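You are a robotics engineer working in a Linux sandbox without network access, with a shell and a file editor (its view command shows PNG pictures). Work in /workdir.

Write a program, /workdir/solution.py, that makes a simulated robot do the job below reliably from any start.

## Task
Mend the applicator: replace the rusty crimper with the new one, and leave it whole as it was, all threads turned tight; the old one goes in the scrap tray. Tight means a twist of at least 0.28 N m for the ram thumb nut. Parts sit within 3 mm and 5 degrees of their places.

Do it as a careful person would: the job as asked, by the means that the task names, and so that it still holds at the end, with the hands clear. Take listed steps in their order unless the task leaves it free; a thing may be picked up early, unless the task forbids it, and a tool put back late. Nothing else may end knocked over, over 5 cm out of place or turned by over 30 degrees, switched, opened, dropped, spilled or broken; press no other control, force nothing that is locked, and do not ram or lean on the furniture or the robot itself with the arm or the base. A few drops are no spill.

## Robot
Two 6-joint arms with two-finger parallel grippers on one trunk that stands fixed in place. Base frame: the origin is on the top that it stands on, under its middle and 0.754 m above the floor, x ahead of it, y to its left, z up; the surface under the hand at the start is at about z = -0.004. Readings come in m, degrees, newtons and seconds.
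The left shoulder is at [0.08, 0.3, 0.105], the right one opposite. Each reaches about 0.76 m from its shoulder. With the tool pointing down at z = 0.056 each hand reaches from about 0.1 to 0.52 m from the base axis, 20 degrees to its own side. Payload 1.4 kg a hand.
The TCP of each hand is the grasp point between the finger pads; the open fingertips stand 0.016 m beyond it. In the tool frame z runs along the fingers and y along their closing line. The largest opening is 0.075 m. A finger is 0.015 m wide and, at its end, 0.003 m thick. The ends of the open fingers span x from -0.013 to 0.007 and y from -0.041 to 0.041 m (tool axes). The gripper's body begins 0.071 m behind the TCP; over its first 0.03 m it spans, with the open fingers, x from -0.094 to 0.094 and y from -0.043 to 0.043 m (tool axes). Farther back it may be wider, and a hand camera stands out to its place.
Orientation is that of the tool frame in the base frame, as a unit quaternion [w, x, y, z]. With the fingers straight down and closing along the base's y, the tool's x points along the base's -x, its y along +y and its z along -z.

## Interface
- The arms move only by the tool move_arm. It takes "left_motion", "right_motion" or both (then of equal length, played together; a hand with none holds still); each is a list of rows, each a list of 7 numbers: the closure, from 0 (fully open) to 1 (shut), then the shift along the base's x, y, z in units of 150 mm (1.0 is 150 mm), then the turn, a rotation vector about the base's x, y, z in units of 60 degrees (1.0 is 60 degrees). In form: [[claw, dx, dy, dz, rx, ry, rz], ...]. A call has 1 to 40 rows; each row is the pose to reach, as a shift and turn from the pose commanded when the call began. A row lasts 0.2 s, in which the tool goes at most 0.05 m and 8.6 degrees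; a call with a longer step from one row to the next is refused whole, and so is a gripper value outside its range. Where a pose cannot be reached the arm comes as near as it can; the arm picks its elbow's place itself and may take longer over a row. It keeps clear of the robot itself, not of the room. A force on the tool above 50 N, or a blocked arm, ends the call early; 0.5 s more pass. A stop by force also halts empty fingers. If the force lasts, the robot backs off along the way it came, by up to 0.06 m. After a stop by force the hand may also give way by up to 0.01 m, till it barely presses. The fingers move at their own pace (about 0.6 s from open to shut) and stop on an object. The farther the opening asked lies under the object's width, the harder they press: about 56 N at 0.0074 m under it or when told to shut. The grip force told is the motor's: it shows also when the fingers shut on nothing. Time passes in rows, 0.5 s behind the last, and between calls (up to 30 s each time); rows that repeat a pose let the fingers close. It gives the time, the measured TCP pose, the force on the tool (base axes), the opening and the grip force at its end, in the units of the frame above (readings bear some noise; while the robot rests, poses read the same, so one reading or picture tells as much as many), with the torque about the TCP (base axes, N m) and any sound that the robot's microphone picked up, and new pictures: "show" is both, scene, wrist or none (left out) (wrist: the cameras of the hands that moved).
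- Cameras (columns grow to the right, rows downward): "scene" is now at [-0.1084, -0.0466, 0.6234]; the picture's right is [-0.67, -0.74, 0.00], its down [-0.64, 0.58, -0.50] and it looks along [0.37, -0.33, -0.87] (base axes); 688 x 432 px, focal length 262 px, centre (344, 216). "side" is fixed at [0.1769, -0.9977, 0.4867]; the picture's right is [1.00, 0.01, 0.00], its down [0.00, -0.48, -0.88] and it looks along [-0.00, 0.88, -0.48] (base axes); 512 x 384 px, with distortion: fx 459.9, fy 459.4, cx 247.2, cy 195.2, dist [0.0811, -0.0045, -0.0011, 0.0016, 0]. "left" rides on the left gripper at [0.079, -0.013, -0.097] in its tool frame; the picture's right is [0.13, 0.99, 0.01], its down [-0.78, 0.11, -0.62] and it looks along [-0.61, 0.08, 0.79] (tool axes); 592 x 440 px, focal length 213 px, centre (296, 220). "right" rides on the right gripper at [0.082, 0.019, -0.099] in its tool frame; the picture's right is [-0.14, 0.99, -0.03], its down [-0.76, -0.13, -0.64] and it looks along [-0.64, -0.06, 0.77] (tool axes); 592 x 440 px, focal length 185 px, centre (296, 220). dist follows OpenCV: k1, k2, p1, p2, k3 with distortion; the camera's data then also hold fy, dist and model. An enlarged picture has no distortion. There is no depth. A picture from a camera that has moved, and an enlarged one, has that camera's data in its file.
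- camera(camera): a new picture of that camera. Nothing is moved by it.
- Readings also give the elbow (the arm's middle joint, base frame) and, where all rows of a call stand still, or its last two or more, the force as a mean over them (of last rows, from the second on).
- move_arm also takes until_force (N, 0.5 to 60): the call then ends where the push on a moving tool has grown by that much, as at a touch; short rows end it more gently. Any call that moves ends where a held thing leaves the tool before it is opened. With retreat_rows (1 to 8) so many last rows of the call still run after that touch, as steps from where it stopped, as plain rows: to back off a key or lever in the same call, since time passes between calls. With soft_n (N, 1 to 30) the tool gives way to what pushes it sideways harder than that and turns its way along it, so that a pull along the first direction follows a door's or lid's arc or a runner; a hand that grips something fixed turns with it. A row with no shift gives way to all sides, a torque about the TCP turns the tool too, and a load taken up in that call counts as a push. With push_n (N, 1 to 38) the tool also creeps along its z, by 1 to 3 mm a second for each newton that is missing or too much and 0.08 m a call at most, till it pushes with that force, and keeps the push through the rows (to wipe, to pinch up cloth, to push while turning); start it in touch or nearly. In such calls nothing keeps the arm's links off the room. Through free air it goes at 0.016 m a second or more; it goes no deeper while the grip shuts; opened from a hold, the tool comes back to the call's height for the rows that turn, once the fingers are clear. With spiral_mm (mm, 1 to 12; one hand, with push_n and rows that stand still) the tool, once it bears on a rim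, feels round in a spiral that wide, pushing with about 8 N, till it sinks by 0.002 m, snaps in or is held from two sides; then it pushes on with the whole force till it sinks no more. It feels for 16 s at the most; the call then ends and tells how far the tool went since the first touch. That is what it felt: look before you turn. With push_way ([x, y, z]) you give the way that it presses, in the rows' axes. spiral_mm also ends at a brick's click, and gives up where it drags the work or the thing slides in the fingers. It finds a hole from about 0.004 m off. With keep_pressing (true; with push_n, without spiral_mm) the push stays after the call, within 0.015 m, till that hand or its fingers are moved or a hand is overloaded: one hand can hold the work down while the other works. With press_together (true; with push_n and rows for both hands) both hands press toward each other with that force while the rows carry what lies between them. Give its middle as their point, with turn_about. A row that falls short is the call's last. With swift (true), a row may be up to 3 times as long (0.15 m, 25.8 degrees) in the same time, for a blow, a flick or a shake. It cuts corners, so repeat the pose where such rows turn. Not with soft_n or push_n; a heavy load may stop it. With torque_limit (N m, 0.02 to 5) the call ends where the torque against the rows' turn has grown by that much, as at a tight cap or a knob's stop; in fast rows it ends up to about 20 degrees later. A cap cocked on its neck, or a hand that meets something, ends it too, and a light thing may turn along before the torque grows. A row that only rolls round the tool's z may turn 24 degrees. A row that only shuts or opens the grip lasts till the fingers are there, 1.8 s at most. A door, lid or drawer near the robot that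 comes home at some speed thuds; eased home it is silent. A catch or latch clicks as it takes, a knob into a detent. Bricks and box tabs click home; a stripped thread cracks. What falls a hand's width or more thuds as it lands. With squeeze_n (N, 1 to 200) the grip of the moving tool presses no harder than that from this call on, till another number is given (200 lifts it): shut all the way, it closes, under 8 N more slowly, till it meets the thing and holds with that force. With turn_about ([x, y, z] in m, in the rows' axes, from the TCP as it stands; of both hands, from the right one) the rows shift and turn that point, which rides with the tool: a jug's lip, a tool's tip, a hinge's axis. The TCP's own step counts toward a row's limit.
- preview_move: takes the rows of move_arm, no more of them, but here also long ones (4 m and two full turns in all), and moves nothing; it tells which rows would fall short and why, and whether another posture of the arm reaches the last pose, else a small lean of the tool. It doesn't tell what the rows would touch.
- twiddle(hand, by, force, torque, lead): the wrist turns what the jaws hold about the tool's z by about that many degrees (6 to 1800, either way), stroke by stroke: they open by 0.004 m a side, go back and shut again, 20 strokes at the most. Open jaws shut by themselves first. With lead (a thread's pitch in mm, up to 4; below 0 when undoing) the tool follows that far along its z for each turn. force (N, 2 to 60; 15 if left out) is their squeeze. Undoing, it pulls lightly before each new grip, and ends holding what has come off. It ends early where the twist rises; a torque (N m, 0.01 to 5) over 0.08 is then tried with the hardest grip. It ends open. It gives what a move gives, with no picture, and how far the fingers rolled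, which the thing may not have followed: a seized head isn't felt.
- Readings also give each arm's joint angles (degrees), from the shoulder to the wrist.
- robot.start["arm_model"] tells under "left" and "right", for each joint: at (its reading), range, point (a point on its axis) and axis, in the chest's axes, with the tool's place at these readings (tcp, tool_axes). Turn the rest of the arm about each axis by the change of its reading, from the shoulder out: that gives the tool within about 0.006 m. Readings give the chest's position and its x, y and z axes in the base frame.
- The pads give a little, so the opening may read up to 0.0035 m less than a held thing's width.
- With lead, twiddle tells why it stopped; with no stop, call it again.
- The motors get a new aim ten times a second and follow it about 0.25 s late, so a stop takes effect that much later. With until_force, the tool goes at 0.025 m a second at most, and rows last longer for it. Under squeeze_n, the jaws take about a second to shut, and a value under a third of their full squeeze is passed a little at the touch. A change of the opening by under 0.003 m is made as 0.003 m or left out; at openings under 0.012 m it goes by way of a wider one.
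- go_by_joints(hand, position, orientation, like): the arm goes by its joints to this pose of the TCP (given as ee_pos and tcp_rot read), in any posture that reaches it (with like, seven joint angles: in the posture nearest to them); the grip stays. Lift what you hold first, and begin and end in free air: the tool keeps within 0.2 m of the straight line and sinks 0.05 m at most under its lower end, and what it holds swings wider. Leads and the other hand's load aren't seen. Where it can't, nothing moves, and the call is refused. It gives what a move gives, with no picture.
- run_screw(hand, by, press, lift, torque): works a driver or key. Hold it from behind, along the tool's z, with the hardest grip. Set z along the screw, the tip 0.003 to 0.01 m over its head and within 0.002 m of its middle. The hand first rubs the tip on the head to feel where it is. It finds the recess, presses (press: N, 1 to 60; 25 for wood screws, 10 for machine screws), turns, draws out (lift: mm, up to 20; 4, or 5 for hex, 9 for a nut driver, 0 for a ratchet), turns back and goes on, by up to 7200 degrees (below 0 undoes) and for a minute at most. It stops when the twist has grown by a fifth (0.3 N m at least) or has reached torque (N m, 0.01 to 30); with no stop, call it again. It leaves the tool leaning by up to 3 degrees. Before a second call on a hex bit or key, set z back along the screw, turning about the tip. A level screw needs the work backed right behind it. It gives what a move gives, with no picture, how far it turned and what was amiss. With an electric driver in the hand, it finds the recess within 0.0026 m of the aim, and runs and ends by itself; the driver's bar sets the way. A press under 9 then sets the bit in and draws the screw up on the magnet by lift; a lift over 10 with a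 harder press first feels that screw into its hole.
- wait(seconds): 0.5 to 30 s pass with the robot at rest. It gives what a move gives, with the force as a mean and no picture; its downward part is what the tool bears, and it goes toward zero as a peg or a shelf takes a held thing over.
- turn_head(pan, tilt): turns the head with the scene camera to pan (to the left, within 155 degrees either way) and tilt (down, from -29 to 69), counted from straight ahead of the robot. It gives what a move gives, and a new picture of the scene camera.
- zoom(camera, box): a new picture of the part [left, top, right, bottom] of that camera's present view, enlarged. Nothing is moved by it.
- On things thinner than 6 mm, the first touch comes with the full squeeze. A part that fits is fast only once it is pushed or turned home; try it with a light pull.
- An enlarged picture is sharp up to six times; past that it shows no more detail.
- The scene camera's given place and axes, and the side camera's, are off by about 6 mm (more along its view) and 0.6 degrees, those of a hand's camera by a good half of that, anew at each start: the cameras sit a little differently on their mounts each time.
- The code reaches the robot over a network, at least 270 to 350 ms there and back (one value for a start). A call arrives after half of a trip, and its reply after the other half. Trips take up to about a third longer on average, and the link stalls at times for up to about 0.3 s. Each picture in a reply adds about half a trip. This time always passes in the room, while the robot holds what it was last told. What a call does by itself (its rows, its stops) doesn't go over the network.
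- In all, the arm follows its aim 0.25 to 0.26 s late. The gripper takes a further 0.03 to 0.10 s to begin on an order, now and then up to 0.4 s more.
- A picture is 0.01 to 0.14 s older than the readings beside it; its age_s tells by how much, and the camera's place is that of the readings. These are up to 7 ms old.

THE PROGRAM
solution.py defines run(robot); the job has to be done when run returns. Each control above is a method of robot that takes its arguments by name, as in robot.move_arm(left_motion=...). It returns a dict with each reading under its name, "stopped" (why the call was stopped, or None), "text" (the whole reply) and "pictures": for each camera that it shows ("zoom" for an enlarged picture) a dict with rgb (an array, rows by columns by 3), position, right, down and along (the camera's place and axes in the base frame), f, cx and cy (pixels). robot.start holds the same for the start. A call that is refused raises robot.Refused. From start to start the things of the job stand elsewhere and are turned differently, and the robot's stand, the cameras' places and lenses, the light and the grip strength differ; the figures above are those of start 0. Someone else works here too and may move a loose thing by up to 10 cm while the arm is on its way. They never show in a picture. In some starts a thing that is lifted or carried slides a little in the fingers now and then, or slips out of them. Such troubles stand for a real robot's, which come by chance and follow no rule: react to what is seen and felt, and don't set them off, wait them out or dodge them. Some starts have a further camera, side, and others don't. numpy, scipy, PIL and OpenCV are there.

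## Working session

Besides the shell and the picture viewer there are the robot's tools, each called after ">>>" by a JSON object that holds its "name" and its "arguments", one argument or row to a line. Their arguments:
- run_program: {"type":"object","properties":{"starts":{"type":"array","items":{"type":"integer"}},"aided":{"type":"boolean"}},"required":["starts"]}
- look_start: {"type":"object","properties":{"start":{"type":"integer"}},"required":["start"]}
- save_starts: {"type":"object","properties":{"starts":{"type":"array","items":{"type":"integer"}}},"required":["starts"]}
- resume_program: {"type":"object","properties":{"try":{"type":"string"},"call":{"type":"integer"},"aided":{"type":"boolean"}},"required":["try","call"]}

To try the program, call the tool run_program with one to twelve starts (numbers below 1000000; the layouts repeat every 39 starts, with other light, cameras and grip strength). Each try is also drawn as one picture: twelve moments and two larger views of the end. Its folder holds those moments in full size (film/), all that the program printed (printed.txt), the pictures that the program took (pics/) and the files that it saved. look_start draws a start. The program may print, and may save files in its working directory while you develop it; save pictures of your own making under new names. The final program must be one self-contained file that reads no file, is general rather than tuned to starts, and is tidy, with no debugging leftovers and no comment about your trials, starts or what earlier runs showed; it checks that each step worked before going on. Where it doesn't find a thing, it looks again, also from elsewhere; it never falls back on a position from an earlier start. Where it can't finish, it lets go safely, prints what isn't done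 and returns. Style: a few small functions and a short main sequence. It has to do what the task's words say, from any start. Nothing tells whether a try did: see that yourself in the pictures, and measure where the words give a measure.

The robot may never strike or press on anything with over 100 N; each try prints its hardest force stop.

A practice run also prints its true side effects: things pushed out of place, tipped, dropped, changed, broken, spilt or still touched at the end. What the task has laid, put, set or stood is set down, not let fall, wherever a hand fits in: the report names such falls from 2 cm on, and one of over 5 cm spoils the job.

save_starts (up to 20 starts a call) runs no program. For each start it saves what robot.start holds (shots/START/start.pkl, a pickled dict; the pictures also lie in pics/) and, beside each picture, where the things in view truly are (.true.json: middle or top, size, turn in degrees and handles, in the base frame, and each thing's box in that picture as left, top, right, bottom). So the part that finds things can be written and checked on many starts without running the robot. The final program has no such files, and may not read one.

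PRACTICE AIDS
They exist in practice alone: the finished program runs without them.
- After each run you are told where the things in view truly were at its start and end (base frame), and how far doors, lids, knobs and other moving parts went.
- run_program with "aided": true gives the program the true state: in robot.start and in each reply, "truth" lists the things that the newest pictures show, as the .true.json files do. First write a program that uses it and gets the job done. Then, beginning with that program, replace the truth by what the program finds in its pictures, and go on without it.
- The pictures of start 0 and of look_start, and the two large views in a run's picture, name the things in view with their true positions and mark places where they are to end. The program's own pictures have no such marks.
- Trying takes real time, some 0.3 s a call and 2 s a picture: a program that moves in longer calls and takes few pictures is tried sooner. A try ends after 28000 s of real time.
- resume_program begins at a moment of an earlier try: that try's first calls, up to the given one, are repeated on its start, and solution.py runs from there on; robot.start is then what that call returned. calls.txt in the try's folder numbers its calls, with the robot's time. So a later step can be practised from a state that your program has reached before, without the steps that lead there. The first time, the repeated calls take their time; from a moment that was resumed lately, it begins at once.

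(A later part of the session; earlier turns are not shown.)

```bash
cd /workdir; sed -n 460,900p dev/sol.py
```

```text
        wiggle = [self.forward(joints + self.STICK * [1, 1, -1, 1, 1, 1] * size)[0]
                  for size in [*(2.6 * (-.87) ** np.arange(12)), 0]]
        for _ in range(4):
            aims = [aim @ trim for aim in wiggle]
            arrived = self.follow(between(self.aim, aims[-1], 10, 6) + aims, 45)
            miss = difference(self.hand, hand)
            trim = trim @ step(as_step(inv(self.told) @ wiggle[-1]) * (1 if norm(miss) > 1.5 else .4))
            if not arrived or norm(self.read("force")) > 15 or norm(miss * [1, 1, .8, .4, .4, .4]) < within:
                break
        if norm(miss[:3]) > 3:
            raise Trouble("the hand did not get to its place")
        if arrived:
            self.aim = self.aim @ inv(trim)

    def grip(self, opening):
        self.opening = float(opening)
        self.follow([self.aim] * 2)

    def look(self, solids=None, margin=10, box=None):
        """A picture of the hand's camera, enlarged to just show these solids."""
        whole = Picture(self.lens, self.hand @ self.mount, [])
        if solids is not None:
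            uv = np.clip(whole.pixels(np.vstack(solids)), 0, whole.size)
            least = max(.25, whole.f / 3.2 / norm(np.vstack(solids).mean(0) - whole.camera[:3, 3]))
            half = whole.size / 2 * np.clip(((np.ptp(uv, axis=0) + 2 * margin) / whole.size).max(), least, .95)
            middle = np.clip((uv.min(0) + uv.max(0)) / 2, half, whole.size - half)
            box = np.r_[middle - half, middle + half] / np.tile(whole.size, 2)
        if box is None:
            data = self.robot.camera(camera=self.side)["pictures"][self.side]
        else:
            box = [int(v) for v in box * np.tile(whole.size, 2)]
            data = self.robot.zoom(camera=self.side, box=box)["pictures"]["zoom"]
        hand = self.corrected(camera_pose(data) @ inv(self.told_mount), self.joints)
        return Picture(data, hand @ self.mount, [moved(hand, s) for s in finger_shape(self.gap).solids + self.load])

    def polar(self, T):
        """Bearing and distance of a pose from the arm's foot."""
        x, y, _ = T[:3, 3] - self.foot
        return np.degrees(np.arctan2(y, x)), np.hypot(x, y)

    def lookout(self, bearing, distance, height=150, lean=0):
        """A pose from which the camera looks outward over the bench."""
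        return level(self.foot, bearing) @ pose((distance, 0, height), (0, -lean, 0)) @ pointing_down((0, 0, 0), 180)


# ---------------------------------------------------------------- calibration

def measure_mount(arm):
    """Find how the camera truly sits on the hand, from the fingers at two openings."""
    seen = []
    for opening in (22, 75):
        arm.grip(opening)
        fingers = finger_shape(opening)
        picture = arm.look([moved(arm.hand, fingers.edges[fingers.edges[:, 2] > -35, :3])])
        picture.camera, picture.screens = arm.told_mount, []
        guesses = [pose((x, y, 0)) for x in (-4, 0, 4) for y in (-4, 0, 4)]
        match = best_of(picture.fit(fingers, g, [4, 4, 4, .3, .3, .3], 4) for g in guesses)
        if match.support < .6:
            return False
        seen.append(match)
    info = sum(m.info for m in seen) + np.diag(1 / np.square([4, 4, 4, .25, .25, .25]))
    error = np.linalg.solve(info, sum(m.info @ as_step(m.pose) for m in seen))
    arm.mount = inv(step(error)) @ arm.told_mount
    return True


def spot_body(picture, scale, around, radius, yaws):
    """The applicator in a picture whose camera may be some degrees off."""
    body, stack = sized(BODY, scale), sized(STACK, scale)

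    def fit(guess, reach):
        return picture.fit(body, guess, [20, 20, 20, 4, 4, 4], reach, [moved(guess, s) for s in stack.solids])

    guesses = picture.candidates(body, [level(around, yaw) for yaw in yaws], radius, 2.5, 8)
    rough = [fit(guess, reach) for guess in guesses for reach in (6, 14)]
    return best_of(fit(m.pose, 4) for m in rough)


def adjust(arm, views):
    """Fit the arm's errors and the applicator's pose and size to all views of it."""
    first = views[0][0] @ arm.mount @ views[0][2]
    spread = np.r_[.3, .7, .7, 3, 3, 3, [.7] * 3, [.2] * 3, 1.5, 1.5, .3, .3, 50, 50, 20, 10, .06]

    def apply(x):
        arm.set_errors(x[:16])
        return level(first[:3, 3] * [1, 1, 0] + x[16:19], heading(first) + x[19]), 1 + x[20]

    def misses(x):
        body, scale = apply(x)
        rows = []
        for told, joints, seen in views:
            seen = pose(seen[:3, 3] * (scale - 1)) @ seen
            found = arm.corrected(told, joints) @ arm.mount @ seen
            rows.append(as_step(inv(body) @ found) / [.5, .4, .4, .2, .2, .2])
        return np.r_[np.ravel(rows), x / spread]

    return apply(least_squares(misses, 0 * spread, x_scale=spread, loss="soft_l1", f_scale=2).x)


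def find_applicator(arms):
    """The arm that has the applicator before it, and a first view of that."""
    for bearing, distance in ((0, 170), (30, 190), (-30, 190), (0, 240), (0, 130)):
        for arm in arms:
            arm.set_errors(np.zeros(16))
            arm.follow(arm.route(arm.lookout(bearing, distance)))
            picture = arm.look()
            match = best_of(spot_body(picture, 1, arm.foot + [220, 0, z], 230, range(0, 360, 4))
                            for z in range(-30, 31, 15))
            if match.support > .82:
                return arm, picture, match
    raise Trouble("the applicator was not found")


def calibrate(arm, picture, match):
    """Look at the applicator from all round; gives the corrected arm, and the applicator's pose and size."""
    def view(scale):
        seen = inv(picture.camera) @ match.pose
        seen[:3, 3] /= scale
        return picture.told @ inv(arm.told_mount), arm.joints, seen

    views = [view(1)]
    body, scale = adjust(arm, views)
    mounted = False
    for out, aside, height, roll in ((0, 0, 150, 0), (0, 0, 120, 50), (0, 0, 115, 95), (-20, -90, 125, 70),
                                     (45, 0, 140, 0), (-45, 0, 115, 0), (0, 0, 145, -50), (0, 0, 115, -95),
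                                     (-20, 100, 125, -70)):
        bearing, distance = arm.polar(body)
        place = (max(distance + out, 125), aside, body[2, 3] + height)
        arm.follow(arm.route(level(arm.foot, bearing) @ pointing_down(place, 180 + roll)))
        mounted = mounted or measure_mount(arm)
        picture = arm.look([moved(body, s * scale) for s in BODY.solids], 25 if len(views) < 4 else 10)
        match = spot_body(picture, scale, body[:3, 3], 40, heading(body) + np.arange(-9, 10, 3))
        if match.support > .75:
            views.append(view(scale))
            body, scale = adjust(arm, views)
    if len(views) < 6 or not mounted:
        raise Trouble("the applicator could not be measured")
    return arm, *adjust(arm, views[1:])


# ---------------------------------------------------------------- the parts

Sighting = namedtuple("Sighting", "pose support face")
UPRIGHT, ON_SIDE, UPSIDE_DOWN = range(3)


class Part:
    """A part of the applicator: its looks, its place in it, and where and on which face it was last seen."""

    def __init__(self, name, shape, scale, home, hues=None):
        self.name, self.hues, self.is_nut = name, hues, shape is NUT
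        if self.is_nut:
            faces = [shape, upset(NUT_BESIDE, (0, 90, 0)), upset(NUT_BELOW, (0, 180, 0))]
            self.yaws = [[0], range(0, 360, 15), [0]]
        else:
            faces = [shape, upset(wire_frame(shape), (90, 0, 0))]
            self.yaws = [range(-90, 90 if shape is SPACER or shape is CLAMP else 270, 5)] * 2
        self.shapes = [sized(face, scale) for face in faces]
        self.home, self.pose, self.face = pose(np.multiply(home, scale)), None, 0
        self.mounted, self.lost = True, False
        self.free_turns = 0    # how far a nut is known to run before it meets its seat
        self.reach, self.width, _ = self.shape.solids[0].max(0) * [1, 2, 1]

    @property
    def shape(self):
        return self.shapes[self.face]

    def solids(self, at=None):
        return [moved(self.pose if at is None else at, s) for s in self.shape.solids]

    def holds(self):
        """Upright poses of the hand that holds the part by its middle, in the part's frame."""
        if self.is_nut:
            yaws = (180, 0) if self.face == ON_SIDE else (180, 0, 270, 225, 315)
            return [pointing_down((0, 0, 6 - self.face + FINGERTIP), yaw) @ pose((3, 0, 0)) for yaw in yaws]
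        return [pointing_down((0, 0, 1.5 + FINGERTIP), yaw) for yaw in (180, 0) if not self.face]

    def awkward_holds(self, bearing):
        """Holds off the middle, askew, or leaning along the bearing from the arm; the plainest first."""
        across = inv(self.pose)[:3, :3] @ level((0, 0, 0), bearing)[:3, 1]
        ways = product([0] if self.is_nut else (0, 25, -22, 45), (0, 8, -15, 15, -30), (0, 20, -20, 45, -45))
        return [pose((x, 0, abs(lean) / 20), across * lean) @ level((0, 0, 0), skew) @ hold
                for x, lean, skew in sorted(ways, key=lambda way: np.abs(way) @ [.4, 2, .7])
                if abs(skew) / 2 - 33 < x < self.reach - 8 - abs(skew) / 2 for hold in self.holds()]

    def squared(self, hold):
        """What a hold becomes as the pads turn a plate square to themselves."""
        turn = 0 if self.is_nut else 90 - (heading(hold) + 90) % 180
        return level(hold[:3, 3], turn) @ pose(-hold[:3, 3]) @ hold

    def opening(self, hold):
        """How wide the fingers open to go round the part."""
        return self.width + 14 + (0 if self.is_nut else 35 * abs(hold[0, 1]))

    def has_colour(self, picture, corners):
        """Whether the part's colour shows between these corners, glare and reflections aside."""
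        spots = lines((corners + corners.mean(0)) / 2, gap=3)[:, :3]
        hue, saturation, _ = cv2.cvtColor(picture.colours(picture.pixels(spots)[None]), cv2.COLOR_RGB2HSV)[0].T
        if self.hues is None:
            return np.mean(saturation < .35) > .25
        return np.mean(saturation > .3) > .2 and self.hues[0] < np.median(hue[saturation > .3]) < self.hues[1]


def is_red(image):
    hue, saturation, _ = cv2.split(cv2.cvtColor(image, cv2.COLOR_RGB2HSV))
    return (abs(hue - 180) > 165) & (saturation > .52)


def spot_tray(picture, z):
    """The pose of the red tray's floor, if all of the tray is in the picture."""
    frame, grid = pose((*picture.camera[:2, 3], z + TRAY_RIM)), np.arange(-450, 450, 2.)
    image, valid = picture.from_above(frame, grid)
    red = (valid & is_red(image)).astype("u1")
    red = cv2.morphologyEx(cv2.medianBlur(red, 3), cv2.MORPH_CLOSE, np.ones((25, 25)))
    for outline in cv2.findContours(red, cv2.RETR_EXTERNAL, cv2.CHAIN_APPROX_SIMPLE)[0]:
        middle, (a, b), angle = cv2.minAreaRect(grid[outline].astype("f4"))
        if 125 < max(a, b) < 200 and 72 < min(a, b) < 130:
            return frame @ level((*middle, TRAY_FLOOR - TRAY_RIM), angle + 90 * (b > a))
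    return None


def bare_table(picture, frame, grid):
    """Where a picture shows nothing but the table, on a grid in a frame's plane."""
    image, valid = picture.from_above(frame, grid)
    smooth = valid & (np.max(edge_maps(image), axis=0) < .35)
    tint = cv2.blur(image / (image.sum(2, keepdims=True) + 1), (3, 3))
    near = np.hypot(*np.meshgrid(grid, grid)) < 330
    return smooth & (norm(tint - np.median(tint[smooth & near], axis=0), axis=2) < .04)


# ---------------------------------------------------------------- the bench

class Bench:
    """What the arm knows of the bench, and how it finds, takes and sets down parts there."""
    # How uncertain a part's pose is, along and about its axes.
    LEVEL, LEANING = [8, 8, 8, .3, .3, 8], [8, 8, 8, 15, 15, 8]
    GROUNDED, IN_HAND = [8, 8, .3, .3, .3, 8], [3, .7, .7, .7, 1.5, 1.5]
    GRID = np.arange(-600, 600, 2.)    # of the table, about the arm's foot

    def __init__(self, arm, body, scale):
        self.arm, self.body, self.scale = arm, body, scale
        self.nuts = [Part("thumb nut", NUT, scale, (x, 0, SEAT + 4 * THICK)) for x in (STUD_X, -STUD_X)]
        self.plates = [Part("clamp plate", CLAMP, scale, (0, 0, SEAT + 3 * THICK)),
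                       Part("outer punch", PUNCH, scale, (0, 0, SEAT + 2 * THICK)),
                       Part("blue spacer", SPACER, scale, (0, 0, SEAT + THICK), (190, 250))]
        self.rusty = Part("rusty crimper", CRIMPER, scale, (0, 0, SEAT), (5, 32))
        self.new = Part("new crimper", CRIMPER, scale, (0, 0, SEAT), (32, 70))
        self.parts = [*self.nuts, *self.plates, self.rusty, self.new]
        for part in self.parts:
            part.pose = body @ part.home
        self.new.pose, self.new.mounted, self.new.lost = body @ pose((180, 0, 0)), False, True
        self.held, self.hold, self.tray = None, None, body @ pose((-230, 0, 0))
        self.beyond = body @ pose((0, -80 * np.sign(moved(inv(body), arm.foot)[1]), 0))

    def fixed(self, shape):
        return [moved(self.body, s * self.scale) for s in shape.solids]

    def over_studs(self, part, by):
        """How far above its seat a part is when it clears the studs by so much."""
        return STUD_TOP * self.scale + by - part.home[2, 3]

    def floor(self, at):
        """The height at which the hand and its load pass over everything."""
        distance = apart(at, self.body) - (self.held.reach if self.held else 40)
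        return self.body[2, 3] + 32 + self.scale * np.interp(distance, [55, 120], [80, 42])

    def travel(self, hand):
        """Go to a pose over everything; slowly near the arm's own foot."""
        arm = self.arm
        arm.follow(arm.route(hand, self.floor), 25 if min(arm.polar(arm.hand)[1], arm.polar(hand)[1]) > 150 else 10)
        self.check_load()
        if "force" in (arm.reply["stopped"] or ""):
            raise Trouble("the hand met something on its way")

    def lookouts(self, near):
        """Poses from which all within reach is seen, those for the surroundings of near first."""
        poses = [self.arm.lookout(bearing, 190) for bearing in (-90, -45, 0, 45, 90)]
        poses += [self.arm.lookout(bearing, 260, 210, 15) for bearing in (-80, -50, -17, 17, 50, 80)]
        return sorted(poses, key=lambda hand: apart(hand @ pose((0, 0, hand[2, 3])), near))

    def survey(self, near):
        """Pictures of the bench, from one place after another."""
        for hand, left in product(self.lookouts(near), (.2, 0, .4)):
            self.look_from(hand)
            yield self.arm.look(box=np.array([left, 0, left + .6, .6]))

    def look_from(self, hand):
        if norm(difference(self.arm.hand, hand)) > 25:
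            self.travel(hand)
        if not self.held and self.arm.opening < 75:
            self.arm.grip(75)

    def over_base(self, at, margin=0):
        x, y, _ = (inv(self.body) @ at)[:3, 3] / self.scale
        return abs(x + 15) < 105 + margin and abs(y) < 45 + margin

    def height(self, at):
        """How far a pose is above the table, or above the applicator's base."""
        return at[2, 3] - self.body[2, 3] - (9 * self.scale if self.over_base(at) else 1)

    def others(self, part):
        return [other for other in self.parts if other is not part and not other.lost]

    def is_vacant(self, part, at):
        """Whether a part can be there: it is neither in the applicator nor in another part's place."""
        inner = moved(at, [(0, 0, 10)])
        return not hidden(inner, inner[0] + [0, 0, 1], self.fixed(BODY), 0)[0] and all(
            apart(at, p.pose) > 12 or p.mounted and at[2, 3] > p.pose[2, 3] + 4 for p in self.others(part))

    def spot(self, part, picture, around, radius, cell):
        """The best sighting of a part within a radius, whichever way it lies."""
        def fit(guesses, spread, reaches=(2, 4), doubt=0):
            matches = [picture.fit(shape, g, spread, n * cell, screens, .45) for g, n in product(guesses, reaches)]
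            best = best_of(m for m in matches if self.is_vacant(part, m.pose))
            return Sighting(best.pose, best.support - doubt, face)

        def grounded(at):
            ray = moved(at, shape.solids[0].mean(0)) - picture.camera[:3, 3]
            at = pose(ray * -self.height(at) / ray[2]) @ at
            nudges = product((-2, 0, 2), (-5, -2.5, 0, 2.5, 5), (0, 180)) if face == ON_SIDE else [(0, 0, 0)]
            return fit([at @ level((x, y, 0), yaw) for x, y, yaw in nudges], self.GROUNDED, [1.5])

        def leaning(at):
            guesses = [at @ pose((0, y + roll / 8, 0), (roll, 0, 0)) for roll in (-35, 0, 35) for y in (-4, 0, 4)]
            return fit(guesses, self.LEANING, doubt=.1)

        screens = self.fixed(STUDS) + [s for p in self.others(part) if p.mounted for s in p.solids()]
        sightings = []
        for face, (shape, yaws) in enumerate(zip(part.shapes, part.yaws)):
            layers = [[level(around + [0, 0, z], heading(part.pose) + yaw) for yaw in yaws] for z in (-5, 5)]
            guesses = [guess for poses in layers for guess in picture.candidates(shape, poses, radius, cell, 3)]
            seen = fit([g for g in guesses if part.has_colour(picture, moved(g, shape.solids[0]))], self.LEVEL)
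            if seen.support < .35:
                continue
            if face == ON_SIDE or part.is_nut and (self.height(seen.pose) < 4 or not self.over_base(seen.pose)):
                sightings.append(grounded(seen.pose))
                if abs(self.height(seen.pose)) < 9:
                    sightings.append(seen._replace(support=seen.support - .1))
            else:
                sightings += [seen, leaning(seen.pose)]
        return best_of(sightings)

    def sight(self, part):
        """Look closely where a part should be, and note how it lies; tells whether it is there."""
        seen = self.spot(part, self.arm.look(part.solids(), 25), part.pose[:3, 3], 40, 1.2)
        part.lost = seen.support < (.6 if part.is_nut else .65)
        if not part.lost:
            part.pose, part.face = seen.pose, seen.face
        return not part.lost

    def confirm(self, part, seen):
        """Whether close looks from two places agree with a sighting."""
        part.pose, part.face = seen.pose, seen.face
        if not self.sight(part):
            return False
        first = part.pose
        for hand in [hand for hand in self.lookouts(first) if apart(hand, self.arm.hand) > 40][:2]:
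            self.look_from(hand)
            if self.sight(part) and apart(part.pose, first) < (7 if part.is_nut else 10):
                return True
        part.lost = True
        return False

    def cells(self, points):
        return ((points - self.arm.foot)[..., :2] - self.GRID[0]).astype("i4") // 2

    def room(self):
        """Look at the table; gives for each cell of the grid how far it is bare all round."""
        bare = bare_table(self.arm.look(), pose((*self.arm.foot[:2], self.body[2, 3])), self.GRID).astype("u1")
        cv2.fillConvexPoly(bare, self.cells(self.fixed(BODY)[0][::2]), 0)
        return 2 * cv2.distanceTransform(bare, cv2.DIST_L2, 5)

    def on_bench(self, at, room):
        """Whether a pose is by bare table, on the applicator or in the tray, and not in a bin or a drawing."""
        u, v = self.cells(at[:3, 3])
        around = room[v - 20:v + 21, u - 20:u + 21]
        return np.any(around > 12) or self.over_base(at, 35) or apart(at, self.tray) < 70

    def find(self, part):
        """Search the table and the top of the applicator for a part."""
        places = [(x, y, 6) for x in range(-420, 421, 140) for y in range(-280, 281, 140)]
        places = moved(self.body, places + [(0, 0, z) for z in (30, 50, 70)])
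        places = places[norm(places - self.arm.foot, axis=1) < 560]
        for picture in self.survey(part.pose):
            sightings, room = [self.spot(part, picture, place, 72, 1.8) for place in places], self.room()
            sightings = [seen for seen in sightings if seen.support > .5 and self.on_bench(seen.pose, room)]
            if any(self.confirm(part, seen) for seen in sorted(sightings, key=lambda s: -s.support)[:3]):
                seat = self.body @ part.home
                if apart(part.pose, seat) < 5 and part.pose[2, 3] < seat[2, 3] + self.over_studs(part, -4):
                    part.pose, part.face, part.mounted = seat, UPRIGHT, True
                return
        raise Trouble(f"the {part.name} was not found")

    def find_tray(self):
        for picture in self.survey(self.tray):
            tray = spot_tray(picture, self.body[2, 3])
            if tray is not None:
                self.tray = tray
                return
        raise Trouble("the scrap tray was not found")

    def open_places(self, near, back=0, ahead=0, yaws=(lambda bearing: 0,)):
        """Poses on the bare table with room for the fingers so far behind and ahead; the nearest first."""
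        spots = [level((*self.arm.foot[:2], self.body[2, 3]), bearing) @ pose((distance, 0, 0))
                 for bearing in range(-100, 101, 2) for distance in range(175, 340, 10)]
        spots.sort(key=lambda spot: apart(spot, near))
        spine = [(x, 0, 0) for x in np.linspace(-back, ahead, 12)]
        bearing, distance = self.arm.polar(self.body)
        for hand in [self.arm.lookout(bearing, distance + 75)] + self.lookouts(near):
            self.look_from(hand)
            room = self.room()
            for yaw in yaws:
                places = np.array([level(spot[:3, 3], yaw(heading(spot))) for spot in spots])
                u, v = self.cells(np.array([moved(place, spine) for place in places])).T
                yield from places[room[v, u].min(0) > 32][:24:4]
        raise Trouble("no free place was found")

    def free_place(self, part, hold=None):
        """A place beyond the applicator to lay a part, if need be by this hold, and to take it from to its seat."""
        hold = self.hold if self.held else hold
        holds = part.holds()[:1] if part.is_nut else self.holds_for(part, self.body @ part.home)
        yaws = [lambda _, by=by: heading(self.body) + by for by in (0, 180, 90, 270)]
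        for place in self.open_places(self.beyond, *((0, 0) if part.is_nut else (14, part.reach - 20)), yaws):
            if any(self.can_handle(part, place, other) for other in holds) and (
                    hold is None or self.can_handle(part, place, hold)):
                return place

    def gets_to(self, part, hand, opening):
        """Whether the hand gets to a pose at a part from above, with some room, and keeps clear of all else."""
        solids = self.fixed(BODY) + self.fixed(STUDS) + [s for p in self.others(part) for s in p.solids()]
        rim = moved(self.tray, prism(oblong(-75, 75, -45, 45), 0, TRAY_RIM - TRAY_FLOOR))
        tops = np.vstack([lines(solid[1::2], gap=4)[:, :3] for solid in solids + [rim]])
        fingers = [moved(raised(hand, 5), s) for s in finger_shape(opening).solids]
        below, above = (raised(hand, z)[:3, 3] for z in (-1e4, 1e4))
        if hidden(tops, below, fingers, 3).any() or hidden(np.vstack(fingers), above, solids, 0).any():
            return False
        inward = pose((self.arm.foot - hand[:3, 3]) * [5, 5, 0] / self.arm.polar(hand)[1])
        return self.arm.reaches([raised(hand, 45), raised(hand, -3), inward @ hand], opening)

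    def can_handle(self, part, at, hold):
        return self.gets_to(part, at @ hold, part.opening(hold))
```

```bash
cd /workdir; sed -n 900,1293p dev/sol.py
```

```text
        return self.gets_to(part, at @ hold, part.opening(hold))

    def holds_for(self, part, goal):
        return [hold for hold in part.holds() if goal is None or self.can_handle(part, goal, hold)]

    def choose_hold(self, part, holds):
        return next((hold for hold in holds if self.can_handle(part, part.pose, hold)), None)

    def holding(self):
        return -3.5 < self.arm.gap - self.held.width < 2.5

    def check_load(self):
        part = self.held
        if part and not self.holding():
            if not part.mounted:
                part.pose, part.lost = self.arm.hand @ inv(self.hold), True
            self.let_go()
            self.arm.slide(raised(self.arm.hand, 25))
            raise Trouble(f"the {part.name} is not between the fingers")

    def close_on(self, part, hold):
        self.arm.grip(0)
        self.held, self.hold, self.arm.load = part, hold, part.solids(inv(hold))
        part.mounted &= self.holding()
        self.check_load()

    def let_go(self):
        self.arm.grip(min(75, max(self.held.width, self.arm.gap) + 14))
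        self.held, self.arm.load = None, []

    def measure_hold(self):
        """See how the part sits between the fingers."""
        part, hand = self.held, self.arm.hand
        guess, self.arm.load = hand @ inv(self.hold), []
        picture = self.arm.look(part.solids(guess), 40 if part.is_nut else 15)
        match = best_of(picture.fit(part.shape, guess, self.IN_HAND, reach) for reach in (2, 4, 8))
        if match.support > .5:
            self.hold = inv(match.pose) @ hand
        self.arm.load = part.solids(inv(self.hold))
        return match.support > .5

    def take(self, part, hold):
        """Grasp a part, if it still lies as it was seen and the fingers get round it; tells whether it did."""
        arm, expected, face = self.arm, part.pose, part.face
        arm.opening = part.opening(hold)
        self.travel(raised(expected @ hold, 30))
        if not (part.mounted or self.sight(part) and part.face == face and norm(difference(part.pose, expected)) < 12):
            return False
        hand = part.pose @ hold
        arm.slide(raised(hand, 14))
        arm.settle(raised(hand, 0 if part.mounted else 12))
        if not part.mounted:
            arm.slide(hand, 3)
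        if difference(arm.hand, hand)[2] > 5:
            arm.slide(raised(hand, 30))
            self.drag(part)
            return False
        self.close_on(part, part.squared(inv(part.pose) @ arm.hand))
        return True

    def way_out(self, part):
        """The shift that takes a part off the applicator's base, or else toward the open table."""
        x, y, _ = (inv(self.body) @ part.pose)[:3, 3]
        off = self.body[:3, :3] @ [x - np.clip(x, -75, 45), y, 0]
        way = pose(off * (85 / norm(off) - 1))
        if norm(off) < 75 and self.arm.polar(way @ part.pose)[1] > 125:
            return way
        goal = next(self.open_places(part.pose))
        return pose(difference(goal, part.pose)[:3] * [60, 60, 0] / max(60, apart(goal, part.pose)))

    def drag(self, part):
        """Draw a part that cannot be grasped as it lies into the open, with the fingertips on it."""
        arm, corners, way = self.arm, np.vstack(part.shape.solids), self.way_out(part)
        middle, end = (corners.min(0) + corners.max(0)) * [.5, .5, 1], np.ptp(corners[:, 0]) / 2 - 7
        tops = moved(part.pose, [middle + [x, 0, 0] for x in (0, end, -end)]) + [0, 0, FINGERTIP]
        part.pose, part.lost = part.pose @ level((0, 0, 0), 60), True    # a nut is next tried from another side
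        yaws = sorted(range(0, 360, 15), key=lambda yaw: abs(np.sin(np.radians(yaw))))
        hands = [pointing_down(top, heading(self.body) + yaw) for top in tops for yaw in yaws]
        hand = next((hand for hand in hands if self.gets_to(part, hand, 0) and arm.reaches([way @ hand], 0)), None)
        if hand is None:
            raise Trouble(f"the {part.name} is out of reach")
        arm.opening = 0
        self.travel(raised(hand, 20))
        arm.settle(raised(hand, 10), 1.5)
        arm.follow([arm.aim_for(T) for T in (raised(hand, -14), raised(way @ hand, -14), raised(way @ hand, 25))], 5)

    def turn_over(self, nut, hold):
        """Stand a nut upright by quarter turns: take it leaning one way, and set it down leaning the other."""
        def leaning(by):
            return pose(turn=(0, by, 0)) @ pointing_down((0, 0, 14), 180)

        places = self.open_places(nut.pose, 95, 95, [lambda bearing: bearing + 90, lambda bearing: bearing - 90])
        holds = hold, raised(leaning(35), 5), raised(leaning(-35), 12)
        place = next(place for place in places if all(self.can_handle(nut, place, way) for way in holds))
        if not self.take(nut, hold):
            return
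        self.set_down(place)
        for _ in range(4):
            pivot = pose(nut.shape.solids[0].mean(0))
            if nut.face and not nut.lost and self.take(nut, pivot @ leaning(35)):
                self.release(nut.pose @ pose((0, 0, 13), (0, -70, 0)) @ inv(pivot))
                nut.face -= 1

    def lay_better(self, part):
        """Move a part that the hand cannot take plainly to a place where it can."""
        hold = self.choose_hold(part, part.awkward_holds(self.arm.polar(part.pose)[0]))
        if hold is None:
            self.drag(part)
        elif part.face:
            self.turn_over(part, hold)
        else:
            place = self.free_place(part, part.squared(hold))
            if self.take(part, hold):
                self.set_down(place)

    def fetch(self, part, goal):
        """Get hold of a part so that it can be brought to the goal."""
        for _ in range(6):
            if part.lost:
                self.find(part)
            hold = None if part.face else self.choose_hold(part, self.holds_for(part, goal))
            if hold is None and part.mounted:
                raise Trouble(f"the {part.name} is out of reach")
            if hold is None:
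                self.lay_better(part)
            elif self.take(part, hold):
                return
        raise Trouble(f"the {part.name} could not be grasped")

    def release(self, place):
        """Lower the held part till it bears, and let it go."""
        arm, hand = self.arm, place @ self.hold
        self.travel(raised(hand, 14))
        arrived = arm.slide(raised(hand, -1), 4)
        self.check_load()
        if not arrived or difference(arm.hand, hand)[2] > 12:
            raise Trouble(f"something is in the way of the {self.held.name}")
        self.let_go()
        arm.slide(raised(hand, 30), 12)

    def set_down(self, place):
        """Put the held part down, and see that it lies there."""
        part = self.held
        self.release(place)
        part.pose = place
        if not self.sight(part):
            raise Trouble(f"the {part.name} does not lie where it was put")


# ---------------------------------------------------------------- the job

class Repair(Bench):
    """The steps of the repair. Each can be begun anew after a mishap."""
    # Twists in N m as the wrist reads them, with its own friction: a nut that has come down,
    # one that is tight, and one that is tight with a good margin.
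    SEATED, TIGHT, FIRM = .24, .42, .55

    def see_body(self):
        """The applicator's pose as the camera sees it from here."""
        picture = self.arm.look(self.fixed(BODY))
        match = picture.fit(sized(BODY, self.scale), self.body, [1, 1, 1, .3, .3, .3], 3, self.fixed(STACK))
        return level(match.pose[:3, 3], heading(match.pose)) if match.support > .75 else self.body

    def rise_of(self, part):
        """How far above its seat the camera sees a part on the studs; None if it is not there."""
        seat = self.see_body() @ part.home
        picture = self.arm.look(part.solids(seat), 25)
        screens = self.fixed(STUDS) + [s for n in self.nuts if n.mounted and n is not part for s in n.solids()]
        matches = [picture.fit(part.shape, raised(seat, z), [.5, .5, 4, .5, .5, 1], 2, screens)
                   for z in np.arange(0, self.over_studs(part, 0), 3)]
        enough = max(.5, best_of(matches).support - .1)
        return min((m.pose[2, 3] - seat[2, 3] for m in matches if m.support > enough), key=abs, default=None)

    def lift_off(self, part):
        """Draw the held part straight up off the studs."""
        hand, top = self.arm.hand, self.over_studs(part, 0)
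        self.arm.slide(raised(hand, top + 10), 5)
        part.mounted = self.arm.hand[2, 3] < hand[2, 3] + top + 2
        self.check_load()
        if part.mounted:
            self.arm.slide(hand)
            self.let_go()
            raise Trouble(f"the {part.name} does not come off")

    def lower_on(self, part, depth):
        """Lead the held part onto the studs, down to so far above its seat."""
        arm, top = self.arm, self.over_studs(part, 0)
        self.travel(raised(self.body @ part.home @ self.hold, top + 10))
        for nudge in ((0, 0), (0, 0), (1.5, 0), (-1.5, 0)):
            if not self.measure_hold() or tilt(self.hold) > 12:
                break
            hand = self.see_body() @ part.home @ pose((*nudge, 0)) @ self.hold
            arm.settle(raised(hand, top + 4), .7)
            arm.slide(raised(hand, top - 7), 2)
            self.check_load()
            if arm.hand[2, 3] < hand[2, 3] + top - 3.5:
                arm.slide(raised(hand, depth - 3), 4)
                self.check_load()
                if arm.hand[2, 3] < hand[2, 3] + depth + 3:
                    part.pose, part.mounted = self.body @ part.home, True
                    return
            else:    # it stands on the studs' tips, which tells how high it sits in the fingers
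                self.hold = raised(self.hold, arm.hand[2, 3] - hand[2, 3] - top)
            arm.slide(raised(self.body @ part.home @ self.hold, top + 8))
            self.check_load()
        self.set_down(self.free_place(part))
        raise Trouble(f"the {part.name} did not go onto the studs")

    def stroke(self, nut, rise, rolls):
        """Poses of the hand round a nut on its stud, at these angles of the wrist."""
        seat = raised(self.body @ nut.home, np.clip(rise, 0, THREAD))
        return [level(seat[:3, 3], self.arm.polar(seat)[0] + roll) @ nut.holds()[0] for roll in rolls]

    def widest_stroke(self, nut):
        """The angles, anticlockwise, through which the wrist has room to turn a nut."""
        for span in range(224, 31, -32):
            for first in range(-112, 113 - span, 16):
                rolls = np.arange(first, first + span + 1, NOTCH)
                hands = [raised(hand, -3) for hand in self.stroke(nut, 0, rolls[::4])]
                if self.arm.reaches(hands, nut.opening(hands[0])):
                    return rolls
        raise Trouble("there is no room to turn the thumb nut")

    def turn(self, hands, pace=8.5, **options):
        """Turn the hand through these poses; gives the number of the one that it got to."""
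        arm = self.arm
        ways = hands[::-max(1, int(pace / NOTCH))][::-1]
        arm.follow([arm.aim_for(hand) for hand in ways], turn=pace, swift=pace > 8.5, **options)
        return nearest(hands, arm.hand)

    def grip_anew(self, nut, hands):
        """Let go of a nut on its stud, and take it again at the beginning of this stroke."""
        self.let_go()
        self.turn(hands[nearest(hands, self.arm.hand)::-1], 25)
        self.arm.settle(hands[0], 1.2)
        self.close_on(nut, self.hold)

    def unscrew(self, nut):
        """Undo a nut stroke by stroke, till a light pull lifts it."""
        arm, rolls, turns = self.arm, self.widest_stroke(nut), 0
        hands = self.stroke(nut, 0, rolls)
        arm.opening = nut.opening(hands[0])
        self.travel(raised(hands[0], 28))
        arm.settle(raised(hands[0], 20), 2)
        arm.settle(hands[0], 1.2)
        self.close_on(nut, nut.holds()[0])
        while turns < THREAD / PITCH + 4:
            nut.free_turns = turns
            turns += max(self.turn(hands), 4) * NOTCH / 360
            if turns > 2.5 and self.holding():
                before = arm.hand
                self.hold = inv(raised(self.body @ nut.home, THREAD)) @ before
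                arm.slide(raised(before, 11))
                if arm.hand[2, 3] > before[2, 3] + 7 and self.holding():
                    arm.slide(raised(before, 25))
                    nut.mounted = False
                    return self.check_load()
                if self.holding():
                    arm.slide(before)
            hands = self.stroke(nut, turns * PITCH, rolls)
            self.grip_anew(nut, hands)
        self.let_go()
        raise Trouble("the thumb nut does not come off")

    def is_tight(self, twists):
        """Whether these readings show a firm twist, or one that is tight where the pads slip before that."""
        strained = sum(twist > self.SEATED for twist in twists)
        return sum(twist > np.interp(strained, [12, 30], [self.FIRM, self.TIGHT]) for twist in twists) >= 2

    def feel_round(self, hands, twists):
        """Turn step by step and note the twist, till it is tight or the grip shifts; gives how far it got."""
        at, last = 0, len(hands) - 1
        while at < last and not self.is_tight(twists):
            strained = max(twists[-6:], default=0) > self.SEATED
            at = min(last, at + (1 if strained else 4))
            self.turn([hands[at]], 2.5 if strained else 8.5)
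            twists.append(self.arm.read("ft_torque")[2])
            if not self.holding() or apart(self.arm.hand, hands[at]) > 4:
                break
        return at

    def screw_down(self, nut, rolls):
        """Run the held nut down its stud; tells whether it got tight."""
        hands = [self.body @ nut.home @ level((0, 0, THREAD - 3), roll - rolls[len(rolls) // 2]) @ self.hold
                 for roll in rolls[len(rolls) // 2:]]
        turns, twists = 0, []
        while turns < THREAD / PITCH + 4:
            free = turns + len(hands) * NOTCH / 360 < nut.free_turns
            at = self.turn(hands, torque_limit=self.FIRM) if free else 0
            turns += (at + self.feel_round(hands[at:], twists)) * NOTCH / 360
            if self.is_tight(twists):
                return True
            hands = self.stroke(nut, THREAD - turns * PITCH, rolls)
            self.grip_anew(nut, hands)
        return False

    def pick_up(self, part, goal=None):
        """Get a part into the hand and clear of the applicator."""
        if self.held is part:
            return
        if part.lost:
            self.find(part)
        if part.mounted and part.is_nut:
            return self.unscrew(part)
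        self.fetch(part, goal)
        if part.mounted:
            self.lift_off(part)

    def lay_aside(self, part):
        place = self.free_place(part)
        self.pick_up(part, place)
        if part.is_nut:
            self.hold = level((0, 0, 0), 180 - heading(self.hold)) @ self.hold
        self.set_down(place)

    def tray_below(self):
        """Whether the tray is still where it was seen."""
        picture = self.arm.look()
        spots = moved(self.tray, lines(oblong(-60, 60, -32, 32), 0, gap=4)[:, :3])
        spots = spots[picture.shows(spots)]
        return len(spots) < 10 or is_red(picture.colours(picture.pixels(spots)[None])).mean() > .75

    def scrap(self, part):
        """Lay a part into the scrap tray, and see that it lies inside."""
        self.find_tray()
        self.pick_up(part)
        middle = pose((17 * self.scale, 0, 0))
        places = [self.tray @ level((0, 0, 0), yaw + half) @ inv(middle) for yaw in (0, 20, -20) for half in (0, 180)]
        place = next((p for p in places if self.can_handle(part, p, self.hold)), None)
        if place is None:
            raise Trouble("the scrap tray is out of reach")
        self.travel(raised(place @ self.hold, 50))
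        if not self.tray_below():
            raise Trouble("the scrap tray is not where it was")
        self.set_down(place)
        self.find_tray()
        if np.any(abs(inv(self.tray) @ part.pose @ middle)[:2, 3] > 28):
            raise Trouble(f"the {part.name} does not lie in the tray")

    def mount(self, part):
        """Put a part back on the studs, a nut turned tight, and see that it sits on its seat."""
        seat = self.body @ part.home
        self.pick_up(part, None if part.is_nut else seat)
        if part.is_nut:
            rolls = self.widest_stroke(part)[::-1]
            midway = inv(seat) @ self.stroke(part, 0, rolls)[len(rolls) // 2]
            self.hold = level((0, 0, 0), heading(midway) - heading(self.hold)) @ self.hold
        self.lower_on(part, THREAD * part.is_nut)
        tight = not part.is_nut or self.screw_down(part, rolls)
        self.let_go()
        self.arm.slide(raised(self.arm.hand, 28), 12)
        rise = self.rise_of(part)
        if not tight or rise is None or abs(rise) > 2.5:
            raise Trouble(f"the {part.name} is not home")

    def withdraw(self):
        """Put down what is still held, and take the hand out of the way."""
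        if self.held and not self.held.mounted:
            with suppress(Trouble):
                persist(lambda: self.held and self.set_down(self.free_place(self.held)))
        if self.held:
            self.let_go()
        self.travel(self.arm.lookout(self.arm.polar(self.body)[0] + 45, 200, 160))


def persist(action, *things):
    """Do a step, and begin it anew if it goes wrong."""
    for left in range(4, -1, -1):
        try:
            return action(*things)
        except Trouble as trouble:
            if not left:
                raise
            print(f"Trying again: {trouble}.")


def run(robot):
    job = None
    try:
        sides = ["left", "right"][::1 if robot.start["head pan, tilt"][0] > 0 else -1]
        arms = [Arm(robot, side) for side in sides]
        job = Repair(*persist(lambda: calibrate(*find_applicator(arms))))
        job.find(job.new)
        job.find_tray()
        for part in job.nuts + job.plates:
            persist(job.lay_aside, part)
        persist(job.scrap, job.rusty)
        for part in [job.new] + job.plates[::-1] + job.nuts:
            persist(job.mount, part)
        print("The applicator is mended.")
    except (Trouble, robot.Refused) as trouble:
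        print(f"The repair is not finished: {trouble}.")
    if job:
        job.withdraw()
```

```bash
cd /workdir; cat dev/tt.sh; cat dev/tr.sh; cat dev/drops3.py; cat dev/wrap.py; for s in 1004 1005 1006 1007 1008 1009; do echo == $s; wc -l runs/028_start$s/trace.txt; grep -v "^ " runs/028_start$s/printed.txt | head -20; done
```

```text
#!/bin/bash
# tt.sh RUN a b : compact trace between calls a and b
awk -v a=$2 -v b=$3 '$1>=a && $1<=b' /workdir/runs/$1/trace.txt | sed -E 's/ +/ /g; s/\[ /[/g; s/ t [0-9.]+ real [0-9]+//; s/ Tz[-0-9.]+//; s/thumb nut/nut/g; s/outer punch/punch/g; s/([0-9])\.[0-9]?([] ])/\1\2/g; s/ +\]/]/g' | cut -c1-130
#!/bin/bash
# tr.sh RUN [before] : show context of troubles
awk -v B=${2:-8} '{a[NR]=$0} /!!/ && !(p) {for(i=NR-B;i<=NR;i++) if(i>last) print substr(a[i],1,170); last=NR; print "--"} {p=/!!/}' /workdir/runs/$1/trace.txt
import sys,os; sys.path.insert(0,'/workdir/dev')
from wrap import *
import wrap
def run(robot):
    seed=int(os.getcwd().split('start')[-1].split('_')[0]);rng=np.random.default_rng(seed)
    done=set();_travel=Bench.travel
    def travel(job,hand):
        arm=job.arm;part=job.held;key=(id(part),TAG[0].startswith('lower_on'))
        if seed>=1000 and part and key not in done and apart(hand,arm.hand)>30:
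            done.add(key)
            if rng.random()<(.6 if part.is_nut else .4):
                ways=arm.route(hand,job.floor);aims=[x for a,b in zip([arm.aim]+ways,ways) for x in between(a,b,30,8)]
                k=min(int(rng.integers(2,7)),len(aims)-2)
                rows=arm.rows(aims[:k+2],0)[arm.side+'_motion']
                for r in rows[k:]: r[0]=.4
                arm.reply=arm.robot.move_arm(**{arm.side+'_motion':rows});arm.aim=arm.told if arm.reply['stopped'] else aims[k+1];arm.opening=45
                log('DROPPED',part.name,key[1],rel(job,arm.hand)[:3],brief(arm.reply)[:100])
                return job.check_load()
        return _travel(job,hand)
    Bench.travel=travel
    wrap.whole(robot)
import sys,pickle,time,functools; sys.path.insert(0,'/workdir/dev')
import numpy as np, cv2, sol
from sol import *
from lab import Rec,things
np.set_printoptions(precision=1,suppress=True,linewidth=220)
TAG=[''];LOG=open('trace.txt','w',buffering=1);R=[None];DEPTH=[0];T0=time.time()
def log(*a): print(f'{R[0].n-1:4d}'+'  '*DEPTH[0],*a,file=LOG)
_look=Arm.look
def look(self,*a,**k):
    p=_look(self,*a,**k); p.n=self.robot.n-1
    with open('looks.pkl','ab') as f: pickle.dump(dict(n=p.n,camera=p.camera,screens=p.screens,hand=p.camera@inv(self.mount),tag=TAG[0]),f)
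    return p
Arm.look=look
def keep(arm,name,**more):
    d=dict(arm.__dict__);d.pop('robot');d['lens']=dict(d['lens']);d['reply']={k:v for k,v in d['reply'].items() if k!='pictures'};pickle.dump((d,more),open(name+'.pkl','wb'))
def back(robot,f):
    R[0]=robot
    d,more=pickle.load(open(f,'rb'));arm=Arm.__new__(Arm);arm.__dict__.update(d);arm.robot=robot;return arm,more
def keepjob(job):
    if R[0].n<2: return
    d=dict(job.__dict__);d.pop('arm');keep(job.arm,f'job{R[0].n-1}',**d)
def backjob(robot,f):
    arm,d=back(robot,f);job=Repair.__new__(Repair);job.__dict__.update(d);job.arm=arm;return job
def brief(r): return ' | '.join(l for l in r['text'].split('\n') if not l.startswith(('left_','right_','chest','head','clock','left joints','right joints','stops so far')))
def state(arm,ref=None): return f"{'' if ref is None else difference(arm.hand,ref)} F{arm.read('force')} Tz{arm.read('ft_torque')[2]} gap{arm.gap:.1f}"
def say(arm,tag,ref=None): print(tag,arm.robot.n-1,'t',arm.reply['clock'],state(arm,ref),brief(arm.reply))
def rel(s,T): return None if T is None else as_step(inv(s.body)@T)
def holdtxt(h): return f'{h[:3,3]} yaw {heading(h):.1f} tilt {tilt(h):.1f}'
def trace(cls,name,after=None,enter=False):
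    if not hasattr(cls,name): return
    f=getattr(cls,name)
    @functools.wraps(f)
    def g(s,*a,**k):
        nm=name+' '+' '.join(x.name for x in a if isinstance(x,Part));old=TAG[0]
        if cls is not Arm and cls is not Picture: TAG[0]=nm
        if enter:
            if DEPTH[0]==0 and isinstance(s,Bench): keepjob(s)
            log('>',nm,'t',s.arm.reply['clock'],'real',int(time.time()-T0));DEPTH[0]+=1
        try: r=f(s,*a,**k)
        except Trouble as e: log('!!',nm,e);raise
        finally: DEPTH[0]-=enter;TAG[0]=old
        t=after and after(s,r,*a)
        if t: log(nm,t)
        return r
    setattr(cls,name,g)
FITS=[]
trace(Picture,'fit',lambda s,r,*a:FITS.append(r.support))
def top(n): return '%.2f'%max(FITS[-n:])
trace(Arm,'follow',lambda s,r,*a:brief(s.reply)[:200].strip())
trace(Arm,'slide',lambda s,r,h,*a:state(s,h) if TAG[0].startswith(('lower_on','release','take','unscrew','lift_off','pull')) else None)
trace(Arm,'settle',lambda s,r,h,*a:state(s,h) if not TAG[0].startswith('grip_anew') else None)
trace(Bench,'spot',lambda s,r,p,pic,ar,rad,*a:(rad<50 or r.support>.5) and f'r{rad} {r.support:.2f} face {r[2]} {rel(s,r.pose)}')
trace(Bench,'find_tray',lambda s,r:str(rel(s,s.tray)),True)
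trace(Bench,'free_place',lambda s,r,*a:str(rel(s,r)))
trace(Bench,'close_on',lambda s,r,*a:f'gap {s.arm.gap-a[0].width:.1f} {holdtxt(s.hold)}' if not TAG[0].startswith('grip_anew') else None)
trace(Bench,'measure_hold',lambda s,r,*a:f'{top(3)} {holdtxt(s.hold)}')
trace(Repair,'see_body',lambda s,r:f'{top(1)} {rel(s,r)}')
trace(Repair,'rise_of',lambda s,r,*a:f'{r and round(r,1)} '+' '.join('%.2f'%x for x in FITS[-int(np.ceil(s.over_studs(a[0],0)/3)):][:4]))
trace(Repair,'turn',lambda s,r,h,*a:f'{r}/{len(h)-1} {state(s.arm,h[-1])}' if not TAG[0].startswith(('grip_anew','feel')) and r<len(h)-2 else None)
trace(Repair,'feel_round',lambda s,r,h,tw:r and f'{r}/{len(h)-1} {state(s.arm,h[r])} '+' '.join('%d'%(100*t) for t in tw[-16:]))
trace(Repair,'widest_stroke',lambda s,r,*a:f'{r[0]}..{r[-1]} free {a[0].free_turns:.2f}')
trace(Repair,'tray_below',lambda s,r:str(r))
trace(Bench,'choose_hold',lambda s,r,*a:'None' if r is None else holdtxt(r))
trace(Repair,'grip_anew')
trace(Bench,'confirm',lambda s,r,*a:str(r))
for n in('find','fetch','set_down','drag','turn_over'): trace(Bench,n,None,True)
for n in('lift_off','lower_on','unscrew','screw_down','lay_aside','scrap','mount','withdraw'): trace(Repair,n,None,True)
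def begin(robot):
    R[0]=Rec(robot);return R[0]
_cal=sol.calibrate
def cal(arm,*a):
    arm,body,k=_cal(arm,*a);log(arm.side,'body',body[:3,3],round(heading(body),1),'k %.3f'%k,'off',arm.offsets,'stand',as_step(arm.stand)[3:5],'sag',arm.sag[1:3]*2500);return arm,body,k
sol.calibrate=cal
def whole(robot):
    import shutil;shutil.copy('/workdir/dev/sol.py','sol_used.py')
    sol.run(begin(robot));print('real',int(time.time()-T0))
== 1004
602 runs/028_start1004/trace.txt
Trying again: the thumb nut is not between the fingers.
Trying again: the thumb nut is not between the fingers.
Trying again: the clamp plate is not between the fingers.
Trying again: the blue spacer is not between the fingers.
Trying again: the blue spacer could not be grasped.
Trying again: the blue spacer could not be grasped.
Trying again: the blue spacer could not be grasped.
The repair is not finished: the blue spacer could not be grasped.
real 1404
== 1005
1822 runs/028_start1005/trace.txt
Trying again: the thumb nut is not between the fingers.
Trying again: the thumb nut was not found.
Trying again: the thumb nut was not found.
Trying again: the thumb nut was not found.
The repair is not finished: the thumb nut was not found.
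real 2233
== 1006
830 runs/028_start1006/trace.txt
Trying again: the thumb nut is not between the fingers.
Trying again: the thumb nut is not between the fingers.
Trying again: the thumb nut could not be grasped.
Trying again: the thumb nut could not be grasped.
Trying again: the thumb nut could not be grasped.
The repair is not finished: the thumb nut could not be grasped.
real 1845
== 1007
649 runs/028_start1007/trace.txt
Trying again: the thumb nut is not between the fingers.
Trying again: the clamp plate is not between the fingers.
Trying again: the new crimper is not between the fingers.
Trying again: the blue spacer is not between the fingers.
Trying again: the thumb nut is not home.
Trying again: the thumb nut did not go onto the studs.
Trying again: the thumb nut is not home.
Trying again: the thumb nut did not go onto the studs.
The repair is not finished: the thumb nut is not home.
real 1814
== 1008
943 runs/028_start1008/trace.txt
Trying again: the thumb nut is not between the fingers.
Trying again: the thumb nut could not be grasped.
Trying again: the thumb nut could not be grasped.
Trying again: the thumb nut could not be grasped.
The repair is not finished: the thumb nut could not be grasped.
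real 1785
== 1009
109 runs/028_start1009/trace.txt
Trying again: the thumb nut is not between the fingers.
Trying again: no free place was found.
Trying again: no free place was found.
Trying again: no free place was found.
The repair is not finished: the hand did not get to its place.
real 518
```

```bash
cd /workdir; grep -n "DROPPED\|!!" runs/028_start1004/trace.txt | cut -c1-150 | head -40; grep -n "DROPPED\|!!" runs/028_start1009/trace.txt | cut -c1-150
```

```text
123: 141     DROPPED thumb nut False [ 28.4  -4.  112.7] 
124: 143     !! set_down  the thumb nut is not between the fingers
125: 143   !! lay_aside thumb nut the thumb nut is not between the fingers
168: 240     DROPPED thumb nut False [-23.3  -4.3 112.6] 
169: 242     !! set_down  the thumb nut is not between the fingers
170: 242   !! lay_aside thumb nut the thumb nut is not between the fingers
202: 300     DROPPED clamp plate False [ 35.4  87.7 105. ] heard: thud
203: 302     !! set_down  the clamp plate is not between the fingers
204: 302   !! lay_aside clamp plate the clamp plate is not between the fingers
255: 382     DROPPED blue spacer False [-95.3  92.9  93.2] heard: thud
256: 384     !! set_down  the blue spacer is not between the fingers
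257: 384   !! lay_aside blue spacer the blue spacer is not between the fingers
344: 512     !! fetch blue spacer the blue spacer could not be grasped
345: 512   !! lay_aside blue spacer the blue spacer could not be grasped
426: 615     !! fetch blue spacer the blue spacer could not be grasped
427: 615   !! lay_aside blue spacer the blue spacer could not be grasped
515: 759     !! fetch blue spacer the blue spacer could not be grasped
516: 759   !! lay_aside blue spacer the blue spacer could not be grasped
600: 878     !! fetch blue spacer the blue spacer could not be grasped
601: 878   !! lay_aside blue spacer the blue spacer could not be grasped
38: 108     DROPPED thumb nut False [-58.4  25.  108. ] heard: thud
39: 110     !! set_down  the thumb nut is not between the fingers
40: 110   !! lay_aside thumb nut the thumb nut is not between the fingers
60: 154       !! turn_over thumb nut no free place was found
61: 154     !! fetch thumb nut no free place was found
62: 154   !! lay_aside thumb nut no free place was found
68: 190       !! turn_over thumb nut no free place was found
69: 190     !! fetch thumb nut no free place was found
70: 190   !! lay_aside thumb nut no free place was found
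76: 228       !! turn_over thumb nut no free place was found
77: 228     !! fetch thumb nut no free place was found
78: 228   !! lay_aside thumb nut no free place was found
105: 311       !! settle  the hand did not get to its place
106: 311       !! turn_over thumb nut the hand did not get to its place
107: 311     !! fetch thumb nut the hand did not get to its place
108: 311   !! lay_aside thumb nut the hand did not get to its place
```

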